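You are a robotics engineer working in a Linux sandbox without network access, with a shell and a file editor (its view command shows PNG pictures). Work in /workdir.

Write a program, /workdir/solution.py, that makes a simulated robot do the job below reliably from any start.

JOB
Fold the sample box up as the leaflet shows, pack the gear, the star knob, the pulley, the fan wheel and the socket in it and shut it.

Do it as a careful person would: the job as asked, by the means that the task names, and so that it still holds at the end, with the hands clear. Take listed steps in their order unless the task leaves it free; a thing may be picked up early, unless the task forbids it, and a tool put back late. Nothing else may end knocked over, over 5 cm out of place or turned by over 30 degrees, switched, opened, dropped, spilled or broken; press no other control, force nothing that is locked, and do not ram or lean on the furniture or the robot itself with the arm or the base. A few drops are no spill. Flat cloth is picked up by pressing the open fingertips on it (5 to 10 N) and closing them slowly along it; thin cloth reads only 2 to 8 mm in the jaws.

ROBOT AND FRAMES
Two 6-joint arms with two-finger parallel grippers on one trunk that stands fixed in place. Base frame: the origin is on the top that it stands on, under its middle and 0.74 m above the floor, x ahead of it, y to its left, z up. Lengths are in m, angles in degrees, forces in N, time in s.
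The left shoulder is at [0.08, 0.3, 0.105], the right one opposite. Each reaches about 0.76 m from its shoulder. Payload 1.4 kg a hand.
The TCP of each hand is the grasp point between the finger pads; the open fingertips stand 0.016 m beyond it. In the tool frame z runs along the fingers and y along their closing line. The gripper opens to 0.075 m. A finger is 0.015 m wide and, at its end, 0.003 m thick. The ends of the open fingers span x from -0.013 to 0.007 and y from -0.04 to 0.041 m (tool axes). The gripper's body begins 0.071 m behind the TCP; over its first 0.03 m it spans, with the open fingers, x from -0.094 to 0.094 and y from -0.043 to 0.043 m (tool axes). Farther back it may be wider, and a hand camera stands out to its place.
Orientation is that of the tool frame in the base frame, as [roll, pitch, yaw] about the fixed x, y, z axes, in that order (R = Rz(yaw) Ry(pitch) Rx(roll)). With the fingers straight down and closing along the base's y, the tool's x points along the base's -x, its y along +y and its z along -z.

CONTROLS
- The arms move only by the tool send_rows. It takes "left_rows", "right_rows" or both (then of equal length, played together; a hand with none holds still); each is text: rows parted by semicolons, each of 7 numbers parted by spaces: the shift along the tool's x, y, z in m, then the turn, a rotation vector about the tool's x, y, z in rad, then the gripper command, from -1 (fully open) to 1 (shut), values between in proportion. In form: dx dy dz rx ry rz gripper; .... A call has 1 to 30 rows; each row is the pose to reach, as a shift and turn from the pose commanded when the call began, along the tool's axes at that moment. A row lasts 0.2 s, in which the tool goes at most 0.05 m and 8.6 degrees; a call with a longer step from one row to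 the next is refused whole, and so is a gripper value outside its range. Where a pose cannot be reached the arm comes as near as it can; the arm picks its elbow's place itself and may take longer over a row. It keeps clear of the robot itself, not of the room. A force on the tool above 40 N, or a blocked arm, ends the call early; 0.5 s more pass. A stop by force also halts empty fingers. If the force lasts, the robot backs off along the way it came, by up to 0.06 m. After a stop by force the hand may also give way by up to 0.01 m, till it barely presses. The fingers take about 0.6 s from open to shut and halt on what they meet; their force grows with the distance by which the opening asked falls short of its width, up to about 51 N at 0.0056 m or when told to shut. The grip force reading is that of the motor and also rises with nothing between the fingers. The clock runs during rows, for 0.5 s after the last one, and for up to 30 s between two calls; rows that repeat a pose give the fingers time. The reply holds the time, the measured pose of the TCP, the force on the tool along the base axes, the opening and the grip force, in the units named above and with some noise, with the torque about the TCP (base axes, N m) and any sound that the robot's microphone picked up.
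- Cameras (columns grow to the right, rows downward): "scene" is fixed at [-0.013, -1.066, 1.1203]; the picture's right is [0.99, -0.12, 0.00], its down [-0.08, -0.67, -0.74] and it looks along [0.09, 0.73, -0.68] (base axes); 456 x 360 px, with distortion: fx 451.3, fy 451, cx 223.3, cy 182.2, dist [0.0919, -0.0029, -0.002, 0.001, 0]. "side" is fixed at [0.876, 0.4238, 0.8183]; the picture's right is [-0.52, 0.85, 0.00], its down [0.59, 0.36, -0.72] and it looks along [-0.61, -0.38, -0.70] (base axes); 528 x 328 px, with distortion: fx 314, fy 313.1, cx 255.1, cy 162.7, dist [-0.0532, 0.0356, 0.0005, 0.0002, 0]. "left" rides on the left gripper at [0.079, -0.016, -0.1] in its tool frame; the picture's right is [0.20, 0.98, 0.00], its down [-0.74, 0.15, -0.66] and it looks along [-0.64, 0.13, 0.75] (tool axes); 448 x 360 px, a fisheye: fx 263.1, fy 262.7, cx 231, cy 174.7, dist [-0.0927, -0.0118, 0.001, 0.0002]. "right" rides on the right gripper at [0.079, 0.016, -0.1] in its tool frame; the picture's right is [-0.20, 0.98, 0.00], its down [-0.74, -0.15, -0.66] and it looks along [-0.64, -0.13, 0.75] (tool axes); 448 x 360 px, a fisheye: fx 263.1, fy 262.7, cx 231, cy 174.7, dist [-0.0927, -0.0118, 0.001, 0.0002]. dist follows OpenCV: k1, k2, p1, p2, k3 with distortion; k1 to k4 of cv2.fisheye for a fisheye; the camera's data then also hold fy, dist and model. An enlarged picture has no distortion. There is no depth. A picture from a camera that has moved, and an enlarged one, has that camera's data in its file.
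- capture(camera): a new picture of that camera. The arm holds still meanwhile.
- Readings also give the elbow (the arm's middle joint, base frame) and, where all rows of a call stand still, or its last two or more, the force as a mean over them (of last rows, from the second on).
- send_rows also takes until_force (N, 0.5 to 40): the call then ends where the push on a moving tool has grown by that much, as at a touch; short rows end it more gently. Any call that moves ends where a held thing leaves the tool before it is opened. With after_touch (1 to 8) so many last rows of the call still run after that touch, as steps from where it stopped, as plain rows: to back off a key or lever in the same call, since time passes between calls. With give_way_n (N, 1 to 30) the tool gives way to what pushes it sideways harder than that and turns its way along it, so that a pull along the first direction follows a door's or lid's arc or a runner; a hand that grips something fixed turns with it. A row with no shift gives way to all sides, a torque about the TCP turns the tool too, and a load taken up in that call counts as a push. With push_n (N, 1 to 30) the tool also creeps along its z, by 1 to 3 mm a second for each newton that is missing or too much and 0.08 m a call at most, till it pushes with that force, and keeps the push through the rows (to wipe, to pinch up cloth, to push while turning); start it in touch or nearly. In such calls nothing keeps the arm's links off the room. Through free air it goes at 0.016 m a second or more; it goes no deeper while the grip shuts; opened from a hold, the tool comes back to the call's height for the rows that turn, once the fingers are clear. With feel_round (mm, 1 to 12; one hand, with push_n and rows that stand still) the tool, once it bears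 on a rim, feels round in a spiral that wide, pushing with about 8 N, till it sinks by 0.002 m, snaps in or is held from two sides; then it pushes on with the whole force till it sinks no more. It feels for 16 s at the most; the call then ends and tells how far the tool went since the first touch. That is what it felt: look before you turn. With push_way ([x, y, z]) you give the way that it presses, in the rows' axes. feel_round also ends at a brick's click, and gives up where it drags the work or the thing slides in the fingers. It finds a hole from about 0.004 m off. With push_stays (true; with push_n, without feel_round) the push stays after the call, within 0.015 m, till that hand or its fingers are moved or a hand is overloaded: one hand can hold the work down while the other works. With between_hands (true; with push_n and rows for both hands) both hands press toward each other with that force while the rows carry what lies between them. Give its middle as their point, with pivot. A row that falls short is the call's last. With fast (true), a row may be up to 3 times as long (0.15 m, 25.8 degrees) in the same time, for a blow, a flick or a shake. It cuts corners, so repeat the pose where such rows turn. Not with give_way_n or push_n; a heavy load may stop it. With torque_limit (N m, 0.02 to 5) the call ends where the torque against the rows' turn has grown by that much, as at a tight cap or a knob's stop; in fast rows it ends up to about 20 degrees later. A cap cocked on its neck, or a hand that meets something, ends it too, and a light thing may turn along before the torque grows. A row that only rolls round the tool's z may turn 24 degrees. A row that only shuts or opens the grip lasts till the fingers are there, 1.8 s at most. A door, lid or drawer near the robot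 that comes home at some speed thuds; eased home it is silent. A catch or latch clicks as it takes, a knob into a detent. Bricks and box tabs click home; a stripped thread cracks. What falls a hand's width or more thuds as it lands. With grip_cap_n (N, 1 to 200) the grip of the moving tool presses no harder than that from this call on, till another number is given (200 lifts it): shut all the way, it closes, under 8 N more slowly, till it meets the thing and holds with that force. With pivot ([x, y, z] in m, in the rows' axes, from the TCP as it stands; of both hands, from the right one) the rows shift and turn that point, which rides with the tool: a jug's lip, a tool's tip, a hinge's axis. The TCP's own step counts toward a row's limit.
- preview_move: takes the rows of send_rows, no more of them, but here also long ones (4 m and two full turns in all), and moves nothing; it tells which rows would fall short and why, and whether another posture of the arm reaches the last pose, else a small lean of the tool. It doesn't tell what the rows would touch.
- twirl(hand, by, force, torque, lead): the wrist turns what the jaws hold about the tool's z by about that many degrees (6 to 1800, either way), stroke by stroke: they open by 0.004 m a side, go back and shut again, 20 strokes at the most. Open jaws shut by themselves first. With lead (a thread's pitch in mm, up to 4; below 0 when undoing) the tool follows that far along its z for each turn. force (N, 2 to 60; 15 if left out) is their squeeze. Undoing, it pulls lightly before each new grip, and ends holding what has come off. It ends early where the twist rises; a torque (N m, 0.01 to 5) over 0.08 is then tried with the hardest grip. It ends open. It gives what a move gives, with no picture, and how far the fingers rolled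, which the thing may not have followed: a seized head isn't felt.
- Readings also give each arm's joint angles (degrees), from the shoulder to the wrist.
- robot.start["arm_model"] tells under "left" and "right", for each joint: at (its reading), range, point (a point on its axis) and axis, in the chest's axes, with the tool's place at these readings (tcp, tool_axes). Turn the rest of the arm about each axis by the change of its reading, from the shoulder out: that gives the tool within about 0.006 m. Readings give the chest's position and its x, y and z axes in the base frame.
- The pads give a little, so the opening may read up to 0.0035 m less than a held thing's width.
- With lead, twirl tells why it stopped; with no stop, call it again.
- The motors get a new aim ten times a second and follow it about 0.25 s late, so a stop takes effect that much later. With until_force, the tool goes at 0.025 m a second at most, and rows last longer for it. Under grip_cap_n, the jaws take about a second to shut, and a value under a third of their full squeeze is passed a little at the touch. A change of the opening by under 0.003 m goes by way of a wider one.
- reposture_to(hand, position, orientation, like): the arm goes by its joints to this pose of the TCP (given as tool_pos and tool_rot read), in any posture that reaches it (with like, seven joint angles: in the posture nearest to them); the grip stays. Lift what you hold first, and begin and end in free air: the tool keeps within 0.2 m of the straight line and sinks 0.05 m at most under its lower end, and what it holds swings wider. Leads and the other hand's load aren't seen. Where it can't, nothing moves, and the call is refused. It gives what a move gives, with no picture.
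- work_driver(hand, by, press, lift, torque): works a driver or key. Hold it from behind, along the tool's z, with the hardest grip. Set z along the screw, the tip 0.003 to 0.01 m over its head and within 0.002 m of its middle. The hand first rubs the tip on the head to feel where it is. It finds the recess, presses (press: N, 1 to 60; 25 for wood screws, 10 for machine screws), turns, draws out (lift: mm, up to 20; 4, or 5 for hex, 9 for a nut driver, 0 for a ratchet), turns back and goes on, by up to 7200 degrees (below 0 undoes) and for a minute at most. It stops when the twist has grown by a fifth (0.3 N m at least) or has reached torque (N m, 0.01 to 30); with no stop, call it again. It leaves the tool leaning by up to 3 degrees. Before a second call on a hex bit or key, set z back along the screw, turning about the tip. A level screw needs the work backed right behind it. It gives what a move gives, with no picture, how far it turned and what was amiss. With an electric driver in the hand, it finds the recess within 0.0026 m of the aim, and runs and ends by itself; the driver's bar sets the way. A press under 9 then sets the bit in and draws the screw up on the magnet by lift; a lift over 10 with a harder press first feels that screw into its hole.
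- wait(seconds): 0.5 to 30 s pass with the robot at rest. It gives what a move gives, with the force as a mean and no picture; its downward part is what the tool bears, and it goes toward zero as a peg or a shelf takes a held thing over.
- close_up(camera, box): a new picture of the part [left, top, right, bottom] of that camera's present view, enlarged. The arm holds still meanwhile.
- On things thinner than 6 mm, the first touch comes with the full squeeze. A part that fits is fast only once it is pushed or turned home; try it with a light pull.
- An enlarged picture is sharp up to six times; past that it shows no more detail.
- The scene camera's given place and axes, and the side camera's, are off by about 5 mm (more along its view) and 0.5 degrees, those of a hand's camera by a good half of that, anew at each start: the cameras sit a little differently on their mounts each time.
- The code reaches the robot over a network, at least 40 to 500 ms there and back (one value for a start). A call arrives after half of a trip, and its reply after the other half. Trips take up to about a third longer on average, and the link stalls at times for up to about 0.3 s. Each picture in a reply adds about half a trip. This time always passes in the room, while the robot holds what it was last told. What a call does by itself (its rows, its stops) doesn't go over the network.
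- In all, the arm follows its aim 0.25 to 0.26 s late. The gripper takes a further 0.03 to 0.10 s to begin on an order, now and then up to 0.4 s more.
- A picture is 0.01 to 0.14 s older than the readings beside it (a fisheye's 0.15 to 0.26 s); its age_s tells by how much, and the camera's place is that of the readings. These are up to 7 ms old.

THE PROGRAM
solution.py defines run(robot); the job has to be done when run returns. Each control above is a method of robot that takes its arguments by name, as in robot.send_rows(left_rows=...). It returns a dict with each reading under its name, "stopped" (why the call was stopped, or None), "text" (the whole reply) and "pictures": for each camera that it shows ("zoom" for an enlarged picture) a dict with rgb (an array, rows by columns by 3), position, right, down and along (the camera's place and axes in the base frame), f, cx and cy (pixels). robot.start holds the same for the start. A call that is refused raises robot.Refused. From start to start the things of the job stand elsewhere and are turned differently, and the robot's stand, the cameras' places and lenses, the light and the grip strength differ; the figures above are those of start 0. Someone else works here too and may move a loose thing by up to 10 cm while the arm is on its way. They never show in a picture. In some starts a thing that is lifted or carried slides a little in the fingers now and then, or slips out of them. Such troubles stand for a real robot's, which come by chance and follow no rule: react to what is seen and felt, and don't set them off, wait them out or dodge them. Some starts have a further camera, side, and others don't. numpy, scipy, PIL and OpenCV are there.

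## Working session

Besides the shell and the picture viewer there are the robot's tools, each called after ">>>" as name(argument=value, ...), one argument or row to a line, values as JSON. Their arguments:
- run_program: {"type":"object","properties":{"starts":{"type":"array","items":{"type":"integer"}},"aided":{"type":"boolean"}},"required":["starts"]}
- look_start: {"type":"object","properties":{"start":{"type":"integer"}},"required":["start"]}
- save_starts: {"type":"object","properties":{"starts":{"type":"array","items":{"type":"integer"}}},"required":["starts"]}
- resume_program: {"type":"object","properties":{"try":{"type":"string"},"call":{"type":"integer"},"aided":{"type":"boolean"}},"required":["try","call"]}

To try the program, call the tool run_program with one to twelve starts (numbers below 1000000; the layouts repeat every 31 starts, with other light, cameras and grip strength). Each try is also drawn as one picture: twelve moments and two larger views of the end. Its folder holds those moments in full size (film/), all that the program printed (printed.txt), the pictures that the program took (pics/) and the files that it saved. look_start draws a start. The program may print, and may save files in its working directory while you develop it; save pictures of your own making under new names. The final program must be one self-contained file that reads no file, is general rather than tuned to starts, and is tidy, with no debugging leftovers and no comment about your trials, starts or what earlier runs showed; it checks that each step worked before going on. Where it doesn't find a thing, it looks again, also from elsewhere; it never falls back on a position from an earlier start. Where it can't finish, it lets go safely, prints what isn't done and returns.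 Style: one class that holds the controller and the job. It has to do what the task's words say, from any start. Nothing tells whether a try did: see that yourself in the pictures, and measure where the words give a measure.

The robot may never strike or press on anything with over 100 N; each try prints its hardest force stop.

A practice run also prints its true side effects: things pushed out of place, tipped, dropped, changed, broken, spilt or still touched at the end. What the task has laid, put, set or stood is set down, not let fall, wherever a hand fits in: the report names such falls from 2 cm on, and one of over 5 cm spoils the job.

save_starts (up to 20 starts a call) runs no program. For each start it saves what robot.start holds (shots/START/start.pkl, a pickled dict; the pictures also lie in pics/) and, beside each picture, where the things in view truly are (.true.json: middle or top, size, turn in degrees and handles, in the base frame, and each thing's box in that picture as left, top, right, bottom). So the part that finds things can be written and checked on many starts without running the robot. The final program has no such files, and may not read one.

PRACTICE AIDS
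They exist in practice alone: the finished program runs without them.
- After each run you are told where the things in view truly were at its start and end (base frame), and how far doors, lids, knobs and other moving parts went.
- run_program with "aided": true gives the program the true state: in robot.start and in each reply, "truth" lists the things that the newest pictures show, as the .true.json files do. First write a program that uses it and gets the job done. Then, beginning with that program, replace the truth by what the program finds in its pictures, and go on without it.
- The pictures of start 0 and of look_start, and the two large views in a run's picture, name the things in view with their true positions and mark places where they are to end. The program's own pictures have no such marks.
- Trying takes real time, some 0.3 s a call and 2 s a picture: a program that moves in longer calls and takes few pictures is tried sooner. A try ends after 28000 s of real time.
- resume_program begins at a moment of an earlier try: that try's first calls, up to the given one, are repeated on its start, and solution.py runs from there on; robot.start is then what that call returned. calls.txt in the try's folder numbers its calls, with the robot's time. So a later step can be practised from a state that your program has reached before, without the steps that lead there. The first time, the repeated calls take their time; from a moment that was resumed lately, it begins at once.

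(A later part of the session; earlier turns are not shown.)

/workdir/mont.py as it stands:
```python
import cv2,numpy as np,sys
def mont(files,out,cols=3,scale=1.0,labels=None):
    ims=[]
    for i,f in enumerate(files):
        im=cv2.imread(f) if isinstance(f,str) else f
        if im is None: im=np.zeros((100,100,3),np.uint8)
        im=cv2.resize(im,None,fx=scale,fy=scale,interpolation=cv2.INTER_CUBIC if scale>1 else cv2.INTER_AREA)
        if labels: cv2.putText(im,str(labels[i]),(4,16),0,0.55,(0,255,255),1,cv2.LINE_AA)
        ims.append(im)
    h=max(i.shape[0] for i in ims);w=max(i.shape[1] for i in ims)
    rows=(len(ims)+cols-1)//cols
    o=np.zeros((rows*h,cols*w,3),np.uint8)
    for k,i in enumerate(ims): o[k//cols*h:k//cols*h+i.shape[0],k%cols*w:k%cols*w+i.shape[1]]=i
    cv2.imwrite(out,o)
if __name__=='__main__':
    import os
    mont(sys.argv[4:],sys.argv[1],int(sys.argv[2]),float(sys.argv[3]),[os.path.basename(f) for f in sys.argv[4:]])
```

```bash
cd /workdir; for s in 2 23 28 0 26; do echo "--- $s"; sed -n '/MARK.*fold the right lid wing/,/MARK.*fold the lid flap/p' runs/059_start$s/dev.txt | cut -c1-170 | sed 's/share.*//' ; done; grep -n "def crease_moment" -A8 src/a_geo.py; grep -n "def sprung_back" -A5 src/a_geo.py;  grep -n "def clears_front" -A10 src/a_geo.py; grep -n "def give" -A12 src/a_geo.py
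```

```text
--- 2
== MARK 473 fold the right lid wing t=824 cpu=39
  plan lf m1.00: l (-1, 12, 0, 0) | r (225, 15, -50) [0.0 155]
479 look  | err box [1.4 -0.4] 0.0 lf-55 
484 look  | err box [1.7 -0.2] -0.1 lf-55 
  holder r z -0.1 lean 15 F [1.7 -2.7 21]
492 over l at [-0.1 261 31] lag [0.1 1.2 -1.9] F [0.2 -1.1 0.1] w 0.0 lf=100
497 look lf=75 | err box [1.6 -0.3] -0.1  
== MARK 497 fold the lid flap t=863 cpu=41
--- 23
== MARK 438 fold the right lid wing t=904 cpu=87
  plan lf m0.84: l (-1, 12, 0, 22) | r (225, 15, -50) [0.0 155]
444 look  | err box [-0.6 0.9] 0.1 lbe-4 rlw+3 
449 look  | err box [-0.7 3.7] 0.2 lf-4 lbe-4 
  holder r z -0.3 lean 14 F [-0.4 -2.5 17.4]
455 over l at [23 263 27] lag [-0.7 -0.9 1.0] F [2.7 3.1 0.2] w 0.1 moved [0.7 -3.7] -0 lf=96
460 look moved [0.7 -3.7] -0 lf=55 | err box [-0.9 2.8] 0.2 lf-5 lbe-4 
== MARK 460 fold the lid flap t=941 cpu=89
--- 28
== MARK 435 fold the right lid wing t=666 cpu=41
  plan lf m1.00: l (1, 12, 0, 0) | r (225, 15, 0) [0.0 155]
441 look  | err box [0.6 0.6] 0.1  
446 look  | err box [0.3 0.4] 0.0  
  holder r z 0.0 lean 15 F [0.9 -0.4 21]
451 over l at [1.4 264 27] lag [-1.4 -1.2 0.2] F [0.7 6.6 -1.1] w 0.2 lf=92
456 look lf=51 | err box [-0.1 0.1] -0.1 rbe+3 
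== MARK 456 fold the lid flap t=698 cpu=43
--- 0
== MARK 442 fold the right lid wing t=680 cpu=54
  plan lf m0.93: l (1, 12, 0, -22) | r (180, 15, 0) [0.0 155]
448 look  | err box [-2.1 0.5] 0.3  
453 look  | err box [-2.4 0.5] 0.2 rbe+4 
  holder r z 1.2 lean 15 F [-0.5 -0.5 22]
459 over l at [-21 263 27] lag [-1.5 -0.6 0.6] F [0.6 5.2 -0.8] w 0.2 lf=93
464 look lf=52 | err box [-2.4 0.2] 0.2 rbe+4 
== MARK 464 fold the lid flap t=714 cpu=56
--- 26
== MARK 501 fold the right lid wing t=759 cpu=51
== MARK 501 fold the lid flap t=759 cpu=51
350:def crease_moment(name, angle):
351-    """The moment (N mm) with which a crease resists being folded this far for the first time."""
352-    stiffness = 68 if name.endswith('ear') else 210 if name.endswith('wing') else 130 if name.endswith('flap') else 250
353-    return stiffness * np.radians(0.4 * angle + 7)
354-
355-
356-def sprung_back(angle):
357-    """Where a panel comes to rest after it was folded this far."""
358-    return 0.62 * (angle - 12)
356:def sprung_back(angle):
357-    """Where a panel comes to rest after it was folded this far."""
358-    return 0.62 * (angle - 12)
341:def clears_front(folds):
342-    """Whether the lid flap ends above the front wall or inside it."""
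343-    _, y, z = apply(panel_poses({**FLAT, **folds})['lid flap'], (0, 300.5, CARD / 2))
344-    return z > 46 or y > -69
345-
346-
347-AJAR = [folds for lid, flap in product(range(56, 96, 3), range(15, 112, 8)) if clears_front(folds := lid_folds(87, lid, flap))]
348-
349-
350-def crease_moment(name, angle):
351-    """The moment (N mm) with which a crease resists being folded this far for the first time."""
208:def give(arm, q, force):
209-    """How far the soft joints give when the fingertips exert this force."""
210-    tips = forward(arm, q + np.vstack([np.zeros(6), 1e-4 * np.eye(6)]))[:, :3, 3]
211-    return (tips[1:] - tips[0]) @ force / 1e-4 / STIFFNESS
212-
213-
214-def ball_centres(arm, q):
215-    links = link_poses(arm, q)[..., BALLS[:, 0].astype(int), :3, :]
216-    return (links[..., :3] @ BALLS[:, 1:4, None])[..., 0] + links[..., 3]
217-
218-
219-def strides(balls):
220-    """How far the fastest of an arm's balls goes from each posture to the next."""
```

```bash
cd /workdir; sed -n '/MARK.*pack the gear/,/MARK.*pack the star knob/p' runs/059_start2/dev.txt | cut -c1-200 | sed 's/share.*//' | head -70; cat src/f_pack.py
```

```text
== MARK 535 pack the gear t=920 cpu=43
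  plan bw m0.70: l (np.float64(137.56322185467255), 24) 
538 look  | err box [2.0 -0.2] -0.1  
539 spot star knob True sk [-14.6 1.5] in box [353 19.2] z [0.008, 0.026] tilt 0
541 spot star knob False sk [-14.6 1.5] in box [353 19.2] z [0.008, 0.026] tilt 0
543 spot star knob False sk [-14.6 1.5] in box [353 19.2] z [0.008, 0.026] tilt 0
545 spot star knob True sk [-5.4 3.5] in box [353 19.2] z [0.008, 0.026] tilt 0
548 look  | err box [1.8 -0.3] -0.1  
Trying again to pack the star knob: the star knob has been moved.
550 station [311 -27] 40 does 4 merit 1.00 
  plan bw m1.08: l (np.float64(114.74169226804548), 24) 
553 look  | err box [1.9 -0.2] -0.1  
554 spot star knob True sk [-25 8.5] in box [353 19.4] z [0.008, 0.026] tilt 0
556 spot star knob False sk [-25 8.5] in box [353 19.4] z [0.008, 0.026] tilt 0
558 spot star knob False sk [-25 8.5] in box [353 19.4] z [0.008, 0.026] tilt 0
560 spot star knob True sk [-2.0 3.5] in box [353 19.4] z [0.008, 0.026] tilt 0
563 look  | err box [1.8 -0.2] -0.2  
Trying again to pack the star knob: the star knob has been moved.
565 station [311 -27] 40 does 4 merit 1.00 
  plan bw m1.00: l (np.float64(128.79289115025506), 24) 
568 look  | err box [1.8 -0.2] -0.1  
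569 spot star knob False sk [-2.0 3.5] in box [353 19.6] z [0.008, 0.026] tilt 0
571 spot star knob False sk [-2.0 3.5] in box [353 19.6] z [0.008, 0.026] tilt 0
573 spot star knob False sk [-2.0 3.5] in box [353 19.6] z [0.008, 0.026] tilt 0
575 spot star knob True sk [-6.1 2.0] in box [353 19.6] z [0.008, 0.026] tilt 0
578 look  | err box [1.5 -0.1] -0.0  
Trying again to pack the star knob: the star knob has been moved.
580 station [311 -27] 40 does 4 merit 1.00 
  plan bw m1.31: l (np.float64(147.14833987008367), 24) 
583 look  | err box [1.8 -0.2] -0.1  
584 spot star knob True sk [-16.5 2.3] in box [353 19.6] z [0.008, 0.026] tilt 0
587 picked l at [341 29 14.5] lag [0.8 2.5 -1.5] F [-0.0 -0.4 0.0] w 0.1 
591 spot star knob True sk [25 4.1] in box [360 16.7] z [0.008, 0.026] tilt 0
593 look  | err box [1.8 -0.1] -0.1  
Trying again to pack the star knob: the star knob is not in the hand.
594 station [311 -27] 40 does 4 merit 1.00 
  plan bw m0.90: l (np.float64(160.78022860349523), 36) 
597 look  | err box [1.8 -0.1] -0.1  
598 spot star knob True sk [8.3 2.3] in box [360 16.3] z [0.008, 0.026] tilt 0
600 spot star knob True sk [33 -2.0] in box [360 16.3] z [0.008, 0.026] tilt 0
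602 look  | err box [1.8 -0.1] -0.1  
Trying again to pack the star knob: the star knob has been moved.
603 station [311 -27] 40 does 4 merit 1.00 
  plan bw m0.57: l (np.float64(143.14773254316208), 36) 
606 look  | err box [1.7 -0.1] -0.1  
607 spot star knob True sk [8.2 2.1] in box [360 16.6] z [0.008, 0.026] tilt 0
609 spot star knob True sk [2.2 2.5] in box [360 16.6] z [0.008, 0.026] tilt 0
611 look  | err box [1.8 -0.1] -0.1  
Trying again to pack the star knob: the star knob has been moved.
612 station [311 -27] 40 does 4 merit 1.00 
  plan bw m0.88: l (np.float64(471.59694794750044), 36) 
615 look  | err box [1.8 -0.1] -0.1  
616 spot star knob True sk [-0.2 4.7] in box [360 16.7] z [0.008, 0.026] tilt 0
619 picked l at [362 18.0 16.8] lag [1.2 2.4 -2.8] F [-1.2 0.4 -0.4] w 37.1 
624 look  | err box [1.8 -0.3] -0.2 lbe+3 
626 put l at [45 29 15.7] lag [0.9 4.0 -3.1] F [0.0 0.0 0.5] w 37.1 
629 spot star knob True sk [1.0 0.3] in box [46 30] z [0.003, 0.021] tilt 0
632 look  | err box [1.8 -0.4] -0.2 lbe+3 rlw+3 
== MARK 632 pack the star knob t=1042 cpu=51

    # ------------------------------------------------------------ packing

    def support(self, point):
        """The height of what lies under a point."""
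        if np.abs(apply(inv(self.box), point)[:2]).max() < 80:
            return CARD
        return BOARD_HEIGHT * (cv2.pointPolygonTest(self.board, tuple(map(float, point[:2])), True) > 0)

    def may_lie(self, name, points):
        """At which points a part may be: behind the table's edge, no farther along it than the board, and where nothing else is."""
        along = cross(Z, self.outward)[:2]
        along *= np.sign(along @ (self.board.mean(0) - WORK_MIDDLE[:2]))
        taken = [(part.place, 22) for other, part in self.parts.items() if other != name] + [(foot, 70) for foot in (*FOOT.values(), 0 * Z)]
        return np.all([points @ self.outward < self.edge, points[..., :2] @ along < (self.board @ along).max()]
                      + [np.linalg.norm((points - place)[..., :2], axis=-1) > size for place, size in taken], 0)

    def spot_part(self, name, views, middle, radius):
        """Notes where a part is, if it shows within a radius: the wider that is, the more clearly it has to show."""
        find, allowed = find_gear if name == 'gear' else partial(find_part, name), partial(self.may_lie, name)
        part, clear = find(views, middle, radius, allowed)
        found = clear > np.interp(radius, [30, 100], [0.3, 0.47])
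        if found:
            self.parts[name] = find(views, np.r_[part.place[:2], self.support(part.place)], 20, allowed)[0]
        return found

    def seek_part(self, name):
        """Looks for a part where it last was, then in the box, on the board and all over the table."""
        last, box, board = self.parts[name].place, self.box[:3, 3], np.r_[self.board.mean(0), BOARD_HEIGHT]
        for middle in (last, box, board, (board + box) / 2):
            with suppress(Trouble):
                if self.spot_part(name, [self.look_at(middle)], middle, 160):
                    return
        self.with_both(self.park)
        if not self.spot_part(name, [self.shoot(camera) for camera in self.fixed], (board + box) / 2, 400):
            raise Trouble(f'the {name} was not found')

    def lying(self, name):
        """Where a part lies and how it is turned, in the box frame."""
        part = self.parts[name]
        return Part(apply(inv(self.box), part.place), part.yaw - bearing(self.box[:, 0]))

    def packed(self, name):
        x, y, _ = self.lying(name).place
        return abs(x) < 72 and -56 < y < 60

    def free_spot(self, name):
        """A part's spot in the box, or another one if something has come to lie there."""
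        taken = [self.lying(other).place[:2] for other in self.parts if other != name]
        spots = [SPOTS[name], *product(range(-52, 53, 13), range(-33, 38, 10))]
        return np.array([*max(spots, key=lambda spot: min(46, cdist([spot], taken).min())), CARD])

    def transfers(self, name):
        """The ways to take a part to its spot: (merit, how to pick it up, how to set it down)."""
        (place, yaw), spot = self.lying(name), self.free_spot(name)
        turns = yaw + np.arange(0, 360, 90 if name == 'socket' else 20)
        scene, leans = [self.obstacles([name])], (0, 12, 24, 36)
        picks = self.rate([Option(abs(lean - 12) / 80 + (66 - width) / 25, hand,
                                  [around(place, turn, lean, height, width) for height in (58, 0)], (turn, lean))
                           for hand, turn, lean, width in product(HANDS, turns, leans, (66, 53))], scene)
        puts = self.rate([Option(0, hand, [around(spot, turn, lean, height, 48) for height in (58, 0)], (turn, lean))
                          for hand, turn, lean in product(HANDS, range(0, 360, 15), leans)], scene)
        transfers = []
        for pick, put in product(picks[:100], puts):
            swing, tilt = np.abs((np.subtract(pick.option.choice, put.option.choice) + 180) % 360 - 180)
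            if pick.option.hand == put.option.hand and tilt < 15:
                transfers.append((min(pick.merit, put.merit + 0.4) + put.merit / 4 - swing / 900 - tilt / 30, pick.option, put.option))
        return transfers

    def pack(self, name):
        """Takes a part from where it lies and sets it down at its spot in the box."""
        transfers, (planned, yaw), spot = self.transfers(name), self.parts[name], self.free_spot(name)
        if not transfers:
            raise Trouble('no posture was found for the arm')
        merit, pick, put = max(transfers, key=lambda transfer: transfer[0])
        yield Plan(merit, pick, None, {'back wall': self.folds['back wall']}, [{'back wall': angle} for angle in range(0, 91, 3)])
        hand, (turn, lean), box = pick.hand, pick.choice, self.box
        if not self.spot_part(name, [self.shoot(hand)], planned, 30) or np.linalg.norm(self.parts[name].place - planned) > 15:
            self.seek_part(name)
            raise Trouble(f'the {name} has been moved')
        self.fallen.discard(name)
        place = self.lying(name).place
        turn += ((self.parts[name].yaw - yaw + 45) % 90 - 45) * (name == 'socket')
        self.follow(hand, [around(place, turn, lean, height, pick.ways[0].width) for height in (35, 6, 0)], speed=12)
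        self.grip(hand, 0, CARRY_GRIP, dwell=4)
        self.note('picked', hand)
        self.load = name
        try:
            self.follow(hand, [around(place, turn, lean, 58, 0)], dwell=0)
            self.check_load(hand)
            self.clear_away(OTHER[hand], put)
            self.arrive(hand, put.ways[0]._replace(width=0), box)
            self.set_down(hand, spot, *put.choice, 20 * abs(sin(lean - put.choice[1])))
        except Trouble:
            self.unload(hand, turn + bearing(box[:, 0]) - bearing(self.box[:, 0]), lean)
            raise
        if not self.spot_part(name, [self.shoot(hand)], self.parts[name].place, 30):
            self.seek_part(name)

    def check_load(self, hand):
        if self.width(hand) < 12:
            raise Trouble(f'the {self.load} is not in the hand')

    def set_down(self, hand, place, turn, lean, spare=0):
        self.check_load(hand)
        self.follow(hand, [around(place, turn, lean, height + spare, 0) for height in (58, 8, 0.5)], speed=10)
        self.parts[self.load], self.load = Part(apply(self.box, place), turn + bearing(self.box[:, 0])), None
        self.note('put', hand)
        width = self.width(hand) + 11
        self.grip(hand, width, CARRY_GRIP)
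        self.follow(hand, [around(place, turn, lean, height, width) for height in (20, 65)])

    def unload(self, hand, turn, lean):
        """Sets a held part down where it came from. One that has slipped is looked for, to be picked up again."""
        name, slipped_at = self.load, self.box[:3] @ self.tip(hand)[:, 3] * (1, 1, 0)
        if name is None:
            return
        with suppress(Trouble):
            self.call('wait', seconds=1)
            self.check_load(hand)
            place = self.lying(name).place
            self.follow(hand, [Way(shifted(self.tip(hand), max(0, HOVER - self.tip(hand)[2, 3]) * Z))])
            self.approach(hand, around(place, turn, lean, 58, 0))
            return self.set_down(hand, place, turn, lean)
        self.parts[name], self.load = Part(slipped_at, 0), None
        self.fallen.add(name)
        self.back_off()
        self.seek_part(name)
        if not self.transfers(name):
            self.fallen.remove(name)
```

```bash
cd /workdir; for s in 2 26; do echo "--- $s"; sed -n '/MARK.*lift the right lid wing/,/MARK.*fold the right lid wing/p' runs/059_start$s/dev.txt | cut -c1-170 | sed 's/share.*//' ; done; grep -h -A12 "MARK.*lift the right lid wing" runs/059_start*/dev.txt | grep "look.*lf=" | sed 's/share.*//' ; cat pic.py | head -20; python3 pic.py 059_start2 3 1 539 554 569 584 598 616
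```

```text
--- 2
== MARK 395 lift the right lid wing t=685 cpu=36
  plan lf m0.49: r (-1, -25, 28) 
400 look moved [-2.6 0.8] -0  | err box [1.9 -0.2] 0.1 llw-6 rlw-17 
405 nip 66.8 52.2 0.2 
410 nip 68.9 38.4 0.0 
415 nip 67.0 50.1 1.0 
420 nip 57.7 13.4 9.4 
425 look moved [-3.6 -29] -0 lf=75 | err box [1.8 0.1] 0.3 lf-52 llw-7 rlw-16 
== MARK 425 lift the lid flap t=744 cpu=36
  plan llw m0.93: r (1, 12, 0, -22) | l (135, 15, 50) [40 225]
430 look  | err box [1.7 -0.4] 0.0 lf-52 rlw-14 llw-6 
435 look  | err box [1.7 -0.6] 0.1 rlw-12 lf-52 llw-6 
  holder l z 0.6 lean 14 F [1.3 1.3 14.1]
441 over r at [-59 180 10.0] lag [1.1 1.7 3.1] F [-1.1 0.3 0.7] w 0.1 llw=161
446 look llw=94 | err box [2.0 -1.0] 0.1 rlw-12 lf-52 
== MARK 446 fold the left lid wing t=780 cpu=38
  plan rlw m0.73: l (-1, 24, 18, 0) | r (0, 0, 95) [-40 195]
452 look  | err box [1.8 -0.4] -0.1 lf-55 rlw-9 
457 look  | err box [2.0 -0.9] -0.1 rlw-9 lf-55 
  holder r z -0.0 lean 1 F [-1.2 -0.8 18.2]
468 over l at [55 202 11.5] lag [2.4 1.8 1.5] F [1.4 -2.4 2.0] w 0.0 rlw=162
473 look rlw=95 | err box [2.0 -1.2] -0.1 lf-55 
== MARK 473 fold the right lid wing t=824 cpu=39
--- 26
== MARK 377 lift the right lid wing t=579 cpu=44
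  plan lf m1.00: l (1, 0, 28) 
382 look moved [-2.6 0.7] -0  | err box [1.8 -2.0] 0.1  
387 nip 63.8 52.6 0.0 
392 nip 64.9 47.9 1.8 
397 nip 49.0 15.3 0.1 
402 nip 56.1 17.4 0.1 
408 look moved [-2.6 -33] 0 lf=55 | err box [1.2 -2.6] -0.1 lf-55 
  plan lf m1.04: l (-1, 0, 28) 
413 look moved [-1.3 2.6] 0  | err box [1.0 -2.8] -0.2 lf-55 rlw-3 
418 nip 54.2 30.8 0.1 
423 nip 55.6 16.0 0.0 
428 nip 57.6 4.7 0.0 
433 nip 58.5 19.2 0.1 
447 look moved [-6.1 -30] -1 bw=49 f=49 | err box [0.4 0.1] -0.6 lf-23 bw-4 f-4 
== MARK 447 lift the lid flap t=682 cpu=47
  plan llw m1.00: r (-1, 12, 0, 0) | l (90, 30, 0) [40 195]
452 look  | err box [1.1 -0.9] -0.1 rlw-3 lf-22 
464 look bw=42 f=42 | err box [1.3 -2.0] -0.3 rlw-3 llw-3 lf-21 rbe+3 bw+3 f+3 
  holder l z -1.0 lean 30 F [1.5 1.6 15.5]
471 over r at [-58 205 10.1] lag [0.5 -1.0 2.9] F [-0.3 0.4 4.3] w 0.0 moved [-1.2 2.9] 0 llw=159
476 look moved [-1.2 2.9] 0 llw=93 | err box [2.1 -1.9] 0.4 lf-20 rbe+3 
== MARK 476 fold the left lid wing t=721 cpu=49
  plan rlw m0.81: l (-1, 24, 0, -22) | r (135, 15, -95) [-40 195]
482 look moved [-1.9 2.0] -0  | err box [0.6 -4.6] -0.4 lf-13 
487 look moved [-0.7 4.6] 0  | err box [1.1 -3.4] -0.1 lf-13 
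  holder r z -0.6 lean 14 F [-0.9 -2.5 23]
496 over l at [57 226 9.8] lag [0.4 -0.3 3.2] F [2.5 -3.0 3.1] w 0.1 moved [-1.1 3.4] 0 rlw=159
501 look moved [-1.1 3.4] 0 rlw=93 | err box [1.1 -3.9] -0.2 lf-7 
== MARK 501 fold the right lid wing t=759 cpu=51
395 look moved [0.3 -3.2] -0 lf=31 | err box [-0.4 -0.2] 0.6  
387 look moved [-0.6 -10.2] 0 lf=30 | err box [0.0 -2.0] 0.1 lf-7 
410 look moved [1.6 -27] -0 lf=35 | err box [-0.7 -0.6] 0.2  
416 look lf=26 | err box [0.4 0.0] -0.1 lf-5 rlw-3 
425 look moved [-3.6 -29] -0 lf=75 | err box [1.8 0.1] 0.3 lf-52 llw-7 rlw-16 
377 look moved [-1.7 -3.0] 0 lf=23 | err box [2.3 0.1] -0.1 rlw-11 
389 look moved [0.8 -13.0] 0 lf=32 | err box [1.3 4.3] 0.4 lf-7 rlw-4 
408 look moved [-2.6 -33] 0 lf=55 | err box [1.2 -2.6] -0.1 lf-55 
387 look moved [0.9 -6.9] 0 lf=29 | err box [-0.9 -1.0] -0.2 rlw-4 
438 look lf=29 | err box [-0.7 0.7] -0.2 lf-3 
391 look moved [1.0 -31] -0 lf=25 | err box [0.5 0.2] -0.1  
391 look moved [-0.1 -12.9] 0 lbe=89 lf=27 rbe=88 | err box [0.7 -0.5] 0.0  
import sys,glob,pickle,os,cv2
from mont import mont
def picmap(run):
    run=glob.glob(f'/workdir/runs/{run}*')[0] if not run.startswith('/') else run
    L=pickle.load(open(run+'/log.pkl','rb'))['calls'];ns=[l['n'] for l in L if l['control'] in('capture','close_up')]
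    fs=sorted(f for f in glob.glob(run+'/pics/*.png') if not os.path.basename(f).startswith('000'));fs.sort(key=lambda f:int(os.path.basename(f).split('_')[0]))
    if len(fs)!=len(ns): print('count differs',len(fs),len(ns))
    return dict(zip(ns,fs))
if __name__=='__main__':
    m=picmap('/workdir/runs/'+sys.argv[1]);ns=[int(n) for n in sys.argv[4:]]
    ns=[max(k for k in m if k<=n) for n in ns]
    mont([m[n] for n in ns],'/tmp/a.png',int(sys.argv[2]),float(sys.argv[3]),[f'{n} {os.path.basename(m[n])}' for n in ns])
```

View /tmp/a.png

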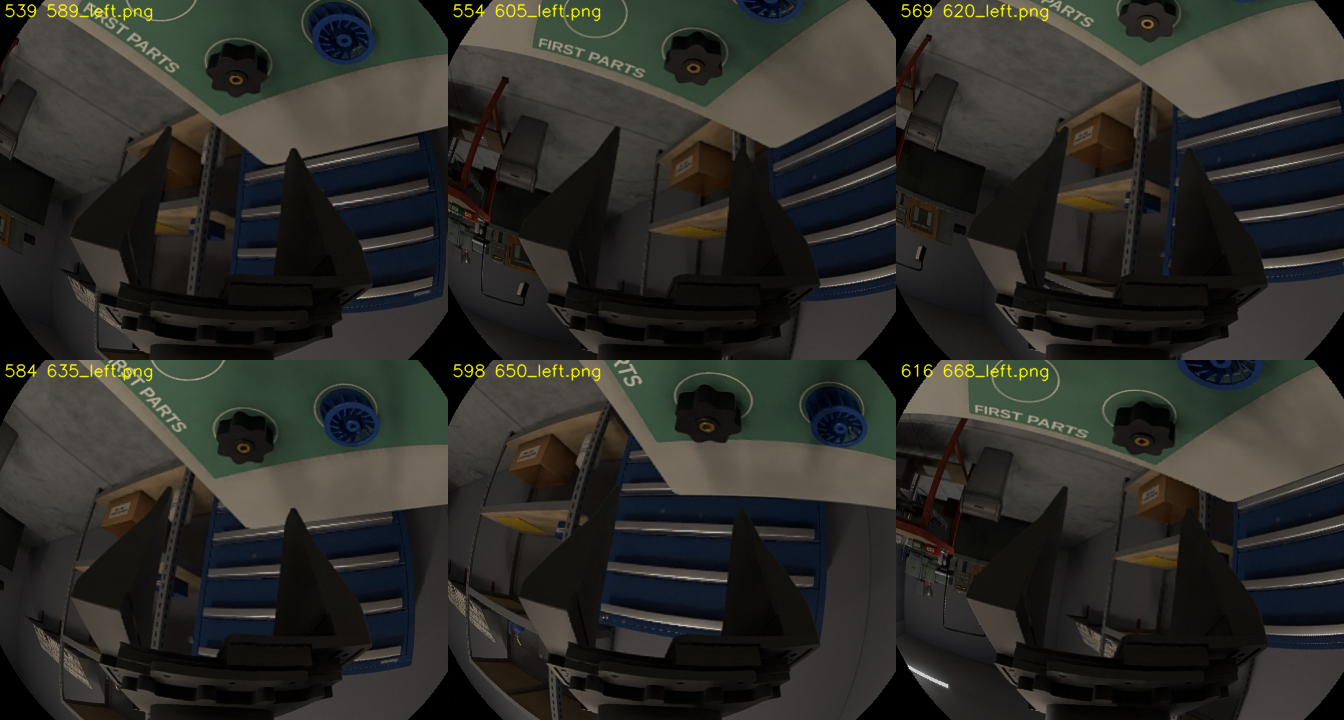

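```bash
cd /workdir; grep -n "^def \|^[A-Z_]* =" src/b_see.py; sed -n '/^def grey_of/,/^def [a-z_]*(.*):$/p' src/b_see.py | head -30; sed -n '/^Part =/,$p' src/b_see.py; cat t60.py | head -40
```

```text
9:NAMES = list(PANELS)
10:PLAN_CORNER = np.array([-140, -180])
11:LID_FACE = np.array(list(product(range(-63, 64, 7), range(138, 245, 7), [CARD / 2])))
14:def blank_plan():
22:def blank_rims():
33:SWINGS = np.array([[other in family(name) and not (name == 'floor' and other in family('back wall')) for name in NAMES]
37:def camera_pose(picture):
42:def grey_of(rgb):
49:def ramp(values, low, high):
53:def make_view(picture, camera, grey, robot_balls):
72:def pixels(view, points):
90:def lookup(image, uv):
95:def in_sight(view, points):
101:def ground_grid(middle, radius, spacing, height=0.0):
107:def seen(view, image, points):
112:def card_depth(poses, eye, points):
123:def placed(box, folds):
128:def visible_edges(view, poses, names=NAMES):
143:def find_edges(view, edges, reach):
161:def robust_step(jacobian, misses, weights, prior, pull, scale):
171:def blank_edges(view, blank):
175:def finger_edges(view, hand):
185:def fit_outline(view, edges_of, thing, reaches):
197:def fit_box(views, box, folds, slack, reaches=(9, 6, 4, 3)):
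218:def evidence(views, box, folds, names):
231:def likely_poses(views, folds, middle, radius, yaws):
250:def find_blank(views):
258:def find_table_edge(views, box):
275:def find_board(views):
288:def mean_of(images):
293:def likeness(view, name):
308:def find_part(name, views, middle, radius, allowed):
333:def find_gear(views, middle, radius, allowed):
def grey_of(rgb):
    """The logarithmic colour cast of a picture that is mostly grey."""
    logs = np.log(cv2.GaussianBlur(np.float32(rgb), (0, 0), 1) + 4).reshape(-1, 3)
    cast = logs - logs.mean(1, keepdims=True)
    return np.median(cast[(logs[:, 1] > np.median(logs[:, 1])) & (np.abs(cast[:, 0] - cast[:, 2]) < 0.4)], 0)


def ramp(values, low, high):
Part = namedtuple('Part', 'place yaw')
Edges = namedtuple('Edges', 'points across owner outer')

NAMES = list(PANELS)
PLAN_CORNER = np.array([-140, -180])
LID_FACE = np.array(list(product(range(-63, 64, 7), range(138, 245, 7), [CARD / 2])))


def blank_plan():
    """The flat blank, a pixel a millimetre, with each panel's number."""
    plan = np.full((490, 280), 255, np.uint8)
    for number, p in enumerate(PANELS.values()):
        cv2.fillPoly(plan, [np.int32(np.round(p.outline[:, :2] - PLAN_CORNER))], number)
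    return plan


def blank_rims():
    """Points along the panels' edges in the flat blank: rows of place, outward direction and panel number."""
    rows = []
    for number, p in enumerate(PANELS.values()):
        for a, b in zip(p.outline, np.roll(p.outline, -1, 0)):
            count = int(np.linalg.norm(b - a) / 6)
            rows += [(*(a + (b - a) * (k + 0.5) / count), *cross(unit(b - a), Z), number) for k in range(count)]
    return np.array(rows)


PLAN, RIMS = blank_plan(), blank_rims()
SWINGS = np.array([[other in family(name) and not (name == 'floor' and other in family('back wall')) for name in NAMES]
                   for other in NAMES])


def camera_pose(picture):
    axes = np.array([picture[axis] for axis in ('right', 'down', 'along')], float).T
    return pose(from_rotvec(to_rotvec(axes)), np.multiply(picture['position'], 1000))


def grey_of(rgb):
    """The logarithmic colour cast of a picture that is mostly grey."""
    logs = np.log(cv2.GaussianBlur(np.float32(rgb), (0, 0), 1) + 4).reshape(-1, 3)
    cast = logs - logs.mean(1, keepdims=True)
    return np.median(cast[(logs[:, 1] > np.median(logs[:, 1])) & (np.abs(cast[:, 0] - cast[:, 2]) < 0.4)], 0)


def ramp(values, low, high):
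    return np.clip((values - low) / (high - low), 0, 1)


def make_view(picture, camera, grey, robot_balls):
    """A picture with its colours, its card-coloured parts and, for each pixel, how far one can see past the robot."""
    colour = np.log(cv2.GaussianBlur(np.float32(picture['rgb']), (0, 0), 0.8) + 4) - np.float32(grey)
    warmth, redness = colour[..., 0] - colour[..., 2], colour[..., 0] - colour[..., 1]
    card = ramp(warmth, 0.13, 0.40) * ramp(redness - 0.6 * warmth, 0.12, 0.02) * ramp(redness, -0.05, 0.03)
    view = View(picture, camera, colour, card, colour[..., :2].mean(-1), np.zeros_like(card))
    view.range[4:-4, 4:-4] = np.inf
    rows, columns = np.indices(card.shape)
    view.range[np.hypot(columns - picture['cx'], rows - picture['cy']) > 0.9 * picture['f']] = 0
    distance = np.linalg.norm(robot_balls[:, :3] - camera[:3, 3], axis=1)
    for (u, v), far, radius in zip(pixels(view, robot_balls[:, :3]), distance, robot_balls[:, 3]):
        size = 1.08 * picture['f'] * radius / far
        if far > radius + 30:
            part = np.s_[max(0, int(v - size)):max(0, int(v + size) + 1), max(0, int(u - size)):max(0, int(u + size) + 1)]
            covered = np.hypot(columns[part] - u, rows[part] - v) < size
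            view.range[part][covered] = np.minimum(view.range[part][covered], far - radius / 2)
    return view


def pixels(view, points):
    """Where points of the base frame show in a view."""
    lens = view.picture
    x, y, z = np.moveaxis(apply(inv(view.pose), points), -1, 0)
    k = lens.get('dist', np.zeros(5))
    if lens.get('model') == 'fisheye':
        radius = np.hypot(x, y) + 1e-9
        angle = np.arctan2(radius, z)
        scale = angle * np.polyval([*k[::-1], 1], np.minimum(angle, 1.1) ** 2) / radius
        x, y = x * scale, y * scale
    else:
        x, y = x / np.maximum(z, 1), y / np.maximum(z, 1)
        square = np.minimum(x * x + y * y, 1.2)
        scale = np.polyval([k[4], k[1], k[0], 1], square) + 2 * (k[2] * y + k[3] * x)
        x, y = x * scale + k[3] * square, y * scale + k[2] * square
    return np.stack([lens['cx'] + lens['f'] * x, lens['cy'] + lens.get('fy', lens['f']) * y], -1)


def lookup(image, uv):
    """The image's values at pixel positions; NaN outside it."""
    return map_coordinates(image, [uv[..., 1], uv[..., 0]], order=1, cval=np.nan)


def in_sight(view, points):
    """Which points lie in the picture and are not hidden by the robot."""
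    uv = pixels(view, points)
    return np.linalg.norm(points - view.pose[:3, 3], axis=-1) < map_coordinates(view.range, [uv[..., 1], uv[..., 0]], order=0)


def ground_grid(middle, radius, spacing, height=0.0):
    """A square of points on a level plane; the first index runs along x."""
    span = np.arange(-radius, radius, spacing)
    return np.stack(np.meshgrid(middle[0] + span, middle[1] + span, [height], indexing='ij'), -1)[:, :, 0]


def seen(view, image, points):
    """An image's values at points of the base frame; NaN where they are out of sight."""
    return np.where(in_sight(view, points), lookup(image, pixels(view, points)), np.nan)


def card_depth(poses, eye, points):
    """How far behind each point its line of sight first meets the card; infinite if it doesn't."""
    eyes = np.einsum('kji,kj->ki', poses[:, :3, :3], eye - poses[:, :3, 3])[:, None]
    rays = unit(points - eye) @ poses[:, :3, :3]
    length = (CARD / 2 - eyes[..., 2]) / (rays[..., 2] + 1e-9)
    spots = eyes[..., :2] + length[..., None] * rays[..., :2] - PLAN_CORNER
    column, row = np.moveaxis(np.clip(spots + 0.5, 0, np.array(PLAN.shape[::-1]) - 1).astype(int), -1, 0)
    hit = (PLAN[row, column] == np.arange(len(poses))[:, None]) & (length > 0)
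    return np.where(hit, length, np.inf).min(0) - np.linalg.norm(points - eye, axis=1)


def placed(box, folds):
    """All panels' poses in the base frame."""
    return box @ np.array(list(panel_poses(folds).values()))


def visible_edges(view, poses, names=NAMES):
    """The card's edges that a view should show: outer ones against the background, the others against card behind."""
    rims = RIMS[np.isin(RIMS[:, 6], [NAMES.index(name) for name in names])]
    owner, eye = rims[:, 6].astype(int), view.pose[:3, 3]
    R = poses[owner, :3, :3]
    points, outward = (R @ rims[:, :3, None])[..., 0] + poses[owner, :3, 3], (R @ rims[:, 3:6, None])[..., 0]
    across = np.cross(unit(points - eye), np.cross(R[..., 2], outward))
    endwise = np.linalg.norm(across, axis=1) < 0.3
    across = unit(across) * np.where((across * outward).sum(1) < 0, -1, 1)[:, None]
    points = points + across * CARD / 2 * np.abs((across * R[..., 2]).sum(1, keepdims=True))
    behind = card_depth(poses, eye, points + 4 * across)
    keep = ~endwise & (behind > 9) & (card_depth(poses, eye, points - 2 * across) > -7) & in_sight(view, points)
    return Edges(points[keep], across[keep], owner[keep], np.isinf(behind[keep]))


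def find_edges(view, edges, reach):
    """How far from where it is expected each edge shows, within reach, and how clearly (0 to 1)."""
    uv = pixels(view, edges.points)
    step = pixels(view, edges.points + edges.across) - uv
    spacing = max(0.5, 0.5 / np.median(np.linalg.norm(step, axis=1))) if len(uv) else 1
    offsets = np.arange(-int(reach / spacing) - 5, int(reach / spacing) + 6) * spacing
    line = uv[:, None] + offsets[:, None] * step[:, None]
    card, shade = lookup(view.card, line), lookup(view.shade, line)
    inner = np.abs(shade[:, :-6] - shade[:, 6:]) / 0.5 * np.minimum(card[:, :-6], card[:, 6:])
    contrast = np.nan_to_num(np.where(edges.outer[:, None], card[:, :-6] - card[:, 6:], inner))
    contrast = (contrast[:, :-2] + 2 * contrast[:, 1:-1] + contrast[:, 2:]) / 4
    offsets = offsets[4:-4]
    peak = 1 + (np.minimum(contrast, 0.8 + contrast / 5) * (1 - 0.3 * np.abs(offsets) / offsets[-1]))[:, 1:-1].argmax(1)
    before, at, after = (contrast[np.arange(len(peak)), peak + k] for k in (-1, 0, 1))
    between = np.clip((after - before) / 2 / np.maximum(2 * at - before - after, 1e-3), -1, 1)
    return offsets[peak] + between * spacing, ramp(at, 0.15, 0.55)


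def robust_step(jacobian, misses, weights, prior, pull, scale):
    """A least-squares step that heeds outliers little, and its information matrix."""
    step = np.zeros(len(prior))
    for _ in range(4):
        trust = weights / (1 + ((misses - jacobian @ step) / scale) ** 2) ** 2
        information = jacobian.T @ (jacobian * trust[:, None])
        step = np.linalg.solve(information + np.diag(prior ** -2.0), jacobian.T @ (trust * misses) + pull / prior ** 2)
    return step, information


def blank_edges(view, blank):
    return visible_edges(view, placed(blank, FLAT))


def finger_edges(view, hand):
    """The outline of the open fingers, as the hand's own camera sees it."""
    points, across = [], []
    for side, (k, count) in product((1, -1), ((0, 8), (1, 3), (3, 8))):
        a, b = apply(hand, (FINGER_OUTLINE[k:k + 2] + OPEN / 2 * Y) * (1, side, 1))
        points.append(np.linspace(a, b, count + 2)[1:-1])
        across.append(side * unit(np.cross(b - a, points[-1] - view.pose[:3, 3])))
    return Edges(np.vstack(points), np.vstack(across), None, np.ones(len(np.vstack(points)), bool))


def fit_outline(view, edges_of, thing, reaches):
    """The pose in space at which a thing's outline fits a view, how sure that is, and how many of its points fit."""
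    for reach in reaches:
        edges = edges_of(view, thing)
        misses, clear = find_edges(view, edges, reach)
        points, across = apply(inv(thing), edges.points), edges.across @ thing[:3, :3]
        step, information = robust_step(np.c_[across, np.cross(points, across)], misses, clear * edges.outer,
                                        np.repeat([30, 0.15], 3) / reach, np.zeros(6), max(0.8, reach / 3))
        thing = thing @ nudge(step)
    return thing, information, (clear * edges.outer * (np.abs(misses) < 1.5)).sum()


def fit_box(views, box, folds, slack, reaches=(9, 6, 4, 3)):
    """The box's pose and folds that fit the views, each fold within about its slack, and the share of outline that fits."""
    folds, moved_by = dict(folds), np.zeros(3 + len(NAMES))
    prior = np.array([15, 15, 6] + [slack[name] for name in NAMES])
    for reach in reaches:
        poses = placed(box, folds)
        found = [(edges := visible_edges(view, poses)) + find_edges(view, edges, reach) for view in views]
        points, across, owner, outer, misses, clear = (np.concatenate(column) for column in zip(*found))
        hinges = np.array([apply(T, p.hinge) for T, p in zip(poses, PANELS.values())])
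        axes = np.array([T[:3, :3] @ cross(p.out, Z) for T, p in zip(poses, PANELS.values())])
        swings = (np.cross(points[:, None] - hinges, across[:, None]) * axes).sum(-1) * SWINGS[owner]
        turns = np.radians(np.c_[np.cross(points - box[:3, 3], across)[:, 2], swings])
        step, _ = robust_step(np.c_[across[:, :2], turns], misses, clear * np.where(outer, 0.5, 0.15), prior, -moved_by,
                              max(1.2, reach / 2.5))
        moved_by += step
        box = flat_pose(*(box[:2, 3] + step[:2]), bearing(box[:, 0]) + step[2])
        folds = {name: angle + change for (name, angle), change in zip(folds.items(), step[3:])}
        folds['back wall'] += step[3]
    return box, folds, (clear * (np.abs(misses) < 2.2))[outer].sum() / (outer.sum() + 10)


def evidence(views, box, folds, names):
    """How well the views bear out these panels' places: above 0 speaks for them. No part may show through the lid."""
    poses, total = placed(box, folds), 0
    dots = np.vstack([apply(poses[NAMES.index(name)], DOTS[name][::2]) for name in names])
    for view in views:
        edges = visible_edges(view, poses, names)
        total += ((find_edges(view, edges, 1.5)[1] - 0.35) * np.where(edges.outer, 1, 0.6)).sum()
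        total -= np.nansum(1 - seen(view, view.card, dots)) / 2
        if 'lid' in names:
            total -= 1.5 * (seen(view, view.card, apply(poses[NAMES.index('lid')], LID_FACE)) < 0.3).sum()
    return total


def likely_poses(views, folds, middle, radius, yaws):
    """Poses around a middle at which the box would cover the most card in the views, best first."""
    poses = panel_poses(folds)
    dots = np.vstack([apply(poses[name], DOTS[name][::6]) for name in PANELS])
    grid, count, scores = ground_grid(middle, radius + 400, 4), int(radius / 2), 0
    for view in views:
        ground = np.nan_to_num(seen(view, view.card, grid) - 0.5)
        eye, sums = view.pose[:3, 3], []
        for yaw in yaws:
            points = apply(flat_pose(*middle[:2], yaw), dots)
            shadows = eye + (points - eye) * eye[2] / (eye[2] - points[:, 2:])
            cells = np.clip((shadows[:, :2] - middle[:2] + 402) / 4, 0, len(grid) - count).astype(int)
            sums.append(sum(ground[i:i + count, j:j + count] for i, j in cells))
        scores = scores + np.array(sums)
    peaks = np.argwhere(scores == maximum_filter(scores, (3, 7, 7)))
    return [flat_pose(middle[0] - radius + 4 * i, middle[1] - radius + 4 * j, yaws[k])
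            for k, i, j in sorted(peaks, key=lambda peak: -scores[tuple(peak)])[:4]]


def find_blank(views):
    """The pose of the flat blank, from the view that shows it best."""
    fits = [fit_box([view], guess, FLAT, dict.fromkeys(PANELS, 0.1), (22, 16, 11, 7, 5, 3))
            for view, first in product(views, (0, 180))
            for guess in likely_poses([view], FLAT, (270, 0), 280, np.arange(first, first + 180, 4))[:3]]
    return max(fits, key=lambda fit: fit[2])[0]


def find_table_edge(views, box):
    """The outward direction of the table's edge in front of the box, and its distance from the robot."""
    bearings, distances = bearing(-box[:, 1]) + np.arange(-50, 51), np.arange(80, 400, 2.0)
    grid = ground_grid(box[:3, 3], 450, 2)
    shades = [np.where(np.abs(seen(view, view.colour[..., 0] - view.colour[..., 2], grid)) < 0.22,
                       seen(view, view.shade, grid), np.nan) for view in views]
    scores = np.zeros((len(bearings), len(distances)))
    for row, angle in zip(scores, bearings):
        lines = distances[:, None, None] * heading(angle) + np.arange(-350, 350, 5)[:, None] * heading(angle + 90)
        i, j = np.moveaxis(np.clip(lines[..., :2] / 2 + 225.5, 0, 449).astype(int), -1, 0)
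        for shade in shades:
            cut = shade[i, j]
            row[2:-2] += np.clip(np.nan_to_num(cut[:-4] - cut[4:]), -0.1, 0.25).sum(1)
    i, j = np.unravel_index(gaussian_filter(scores, (0.5, 1)).argmax(), scores.shape)
    return heading(bearings[i]), distances[j] + heading(bearings[i]) @ box[:3, 3]


def find_board(views):
    """The corners of the green board."""
    grid = ground_grid((330, 100), 600, 3, BOARD_HEIGHT)
    greens = [seen(view, np.float32(view.colour[..., 1] - view.colour[..., ::2].max(-1) > 0.06)
                   * (view.colour[..., 1] - view.colour[..., 0] > 0.22), grid) for view in views]
    green = cv2.morphologyEx(np.uint8(mean_of(greens) > 0.5), cv2.MORPH_OPEN, np.ones((3, 3)))
    count, labels, stats, _ = cv2.connectedComponentsWithStats(cv2.dilate(green, np.ones((9, 9))))
    if count < 2 or stats[1:, 4].max() < 1500:
        raise Trouble('the board with the parts was not found')
    points = grid[(labels == 1 + stats[1:, 4].argmax()) & (green > 0)]
    return cv2.boxPoints(cv2.minAreaRect(np.float32(points[:, :2])))


def mean_of(images):
    """The mean of the images where they have values; 0 where none has."""
    return np.nansum(images, 0) / np.maximum(1, np.isfinite(images).sum(0))


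def likeness(view, name):
    """An image that is higher by about 1 on a part than around it."""
    red, green, blue = np.moveaxis(view.colour, -1, 0)
    tint = np.ptp(view.colour, axis=-1)
    if name == 'gear':
        return 1.4 * view.shade - tint
    if name == 'star knob':
        return -0.7 * view.shade - 1.5 * tint
    if name == 'pulley':
        return ramp(red - green, 0.33, 0.45) * ramp(green - blue, 0.2, 0.3)
    if name == 'socket':
        return ramp(red - green, 0.4, 0.75) * ramp(green - blue, 0.35, 0.2)
    return ramp(blue - green, 0.15, 0.35)


def find_part(name, views, middle, radius, allowed):
    """The likeliest place of a part near a middle (at its height), the bearing of its length, and how clearly it shows."""
    spacing = max(1.5, radius / 90)
    grid = ground_grid(middle, radius + 40, spacing, middle[2] + PART_HEIGHT * (0.7 if name == 'star knob' else 0.9))
    images, scores = [seen(view, likeness(view, name), grid) for view in views], []

    def patch_mean(image, size):
        disc = cv2.getStructuringElement(cv2.MORPH_ELLIPSE, (2 * round(size / spacing) + 1,) * 2).astype(np.float32)
        total, count = (cv2.filter2D(np.float32(part), -1, disc, borderType=cv2.BORDER_CONSTANT)
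                        for part in (np.nan_to_num(image), np.isfinite(image)))
        return np.where(count > 0.8 * disc.sum(), total / np.maximum(count, 1), np.nan)

    for image in images:
        ring = [np.roll(patch_mean(image, 5), np.int32(np.round(30 / spacing * heading(a)[:2])), (0, 1)) for a in range(0, 360, 45)]
        ring = np.sort(np.nan_to_num(ring, nan=-np.inf), 0)
        scores.append(np.where(np.isfinite(ring[2]), patch_mean(image, 19) - ring[-2], np.nan))
    score = mean_of(scores) * (np.hypot(*np.moveaxis(grid - middle, -1, 0)[:2]) < radius) * allowed(grid)
    top = grid[np.unravel_index(score.argmax(), score.shape)]
    near = np.linalg.norm(grid - top, axis=-1) < 29
    image = mean_of(images)[near]
    weights = ramp(image, *np.percentile(image, (25, 75)) + (0, 1e-6)) > 0.5
    points = grid[near][weights | ~weights.any()][:, :2]
    return Part(np.r_[points.mean(0), middle[2]], bearing(np.linalg.eigh(np.cov(points.T))[1][:, 1])), score.max()


def find_gear(views, middle, radius, allowed):
    """Like find_part for the gear, which is as pale as the table: it is known by the dark hole in its hub."""
    def ring(image, size):
        return [np.roll(image, np.int32(np.round(size * heading(a)[:2])), (0, 1)) for a in range(0, 360, 30)]

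    grid, scores = ground_grid(middle, radius + 15, 1, middle[2] + PART_HEIGHT), []
    for view in views:
        shade, tint = (seen(view, image, grid) for image in (view.shade, np.ptp(view.colour, axis=-1)))
        face = np.median(ring(shade, 12), 0)
        pale = ramp(np.max(ring(tint, 5) + ring(tint, 11), 0), 0.42, 0.3) * ramp(face - np.percentile(view.shade, 90), -0.8, -0.5)
        scores.append(2 * pale * (np.min(ring(shade, 4.5) + [face], 0) - shade))
    score = mean_of(scores) * (np.hypot(*np.moveaxis(grid - middle, -1, 0)[:2]) < radius) * allowed(grid)
    return Part(np.r_[grid[np.unravel_index(score.argmax(), score.shape)][:2], middle[2]], 0.0), score.max()
from off import *
np.set_printoptions(formatter={'float_kind':lambda v:'%.0f'%v if abs(v)>=20 else '%.2f'%v},linewidth=220)
R=Run(sys.argv[1]);n=int(sys.argv[2]);hand=sys.argv[3]
b=R.bot(n-1);a=R.bot(n)
print({short(k):round(v) for k,v in b.folds.items()})
goal=a.aim[hand];b.reading=R.calls[n-1]['r']
b.aim[hand]=R.bot(n-2).aim[hand] if len(sys.argv)<5 else R.bot(int(sys.argv[4])).aim[hand]
goal=R.bot(n-1).aim[hand];b.aim[hand]=Way(b.box@b.tip(hand),b.width(hand))
print('from',(inv(b.box)@b.aim[hand].pose)[:3,3],'to',(inv(b.box)@goal.pose)[:3,3],goal.width)
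c=time.time();fr,stops=b.route(hand,inverse(b.arms[hand],goal.pose),goal.width);print("freedom",fr,time.time()-c);print(np.degrees(stops))
q=np.vstack([np.linspace(p,r,17) for p,r in zip(stops,stops[1:])]);pts=b.obstacles()
T=forward(b.arms[hand],q);balls=ball_centres(b.arms[hand],q)
for k in range(len(q)):
    d=cdist(balls[k],pts)-RADII[:,None];i,j=np.unravel_index(d.argmin(),d.shape)
    print((inv(b.box)@T[k])[:3,3],'comfort',b.comfort(hand,q[k:k+1],goal.width,pts),'hand %.0f'%hand_gap(T[k:k+1],goal.width,pts)[0],'ball',BALLS[i],'%.0f'%d.min(),apply(inv(b.box),pts[j]),'own %.0f'%own_gap(balls[k:k+1])[0])
```

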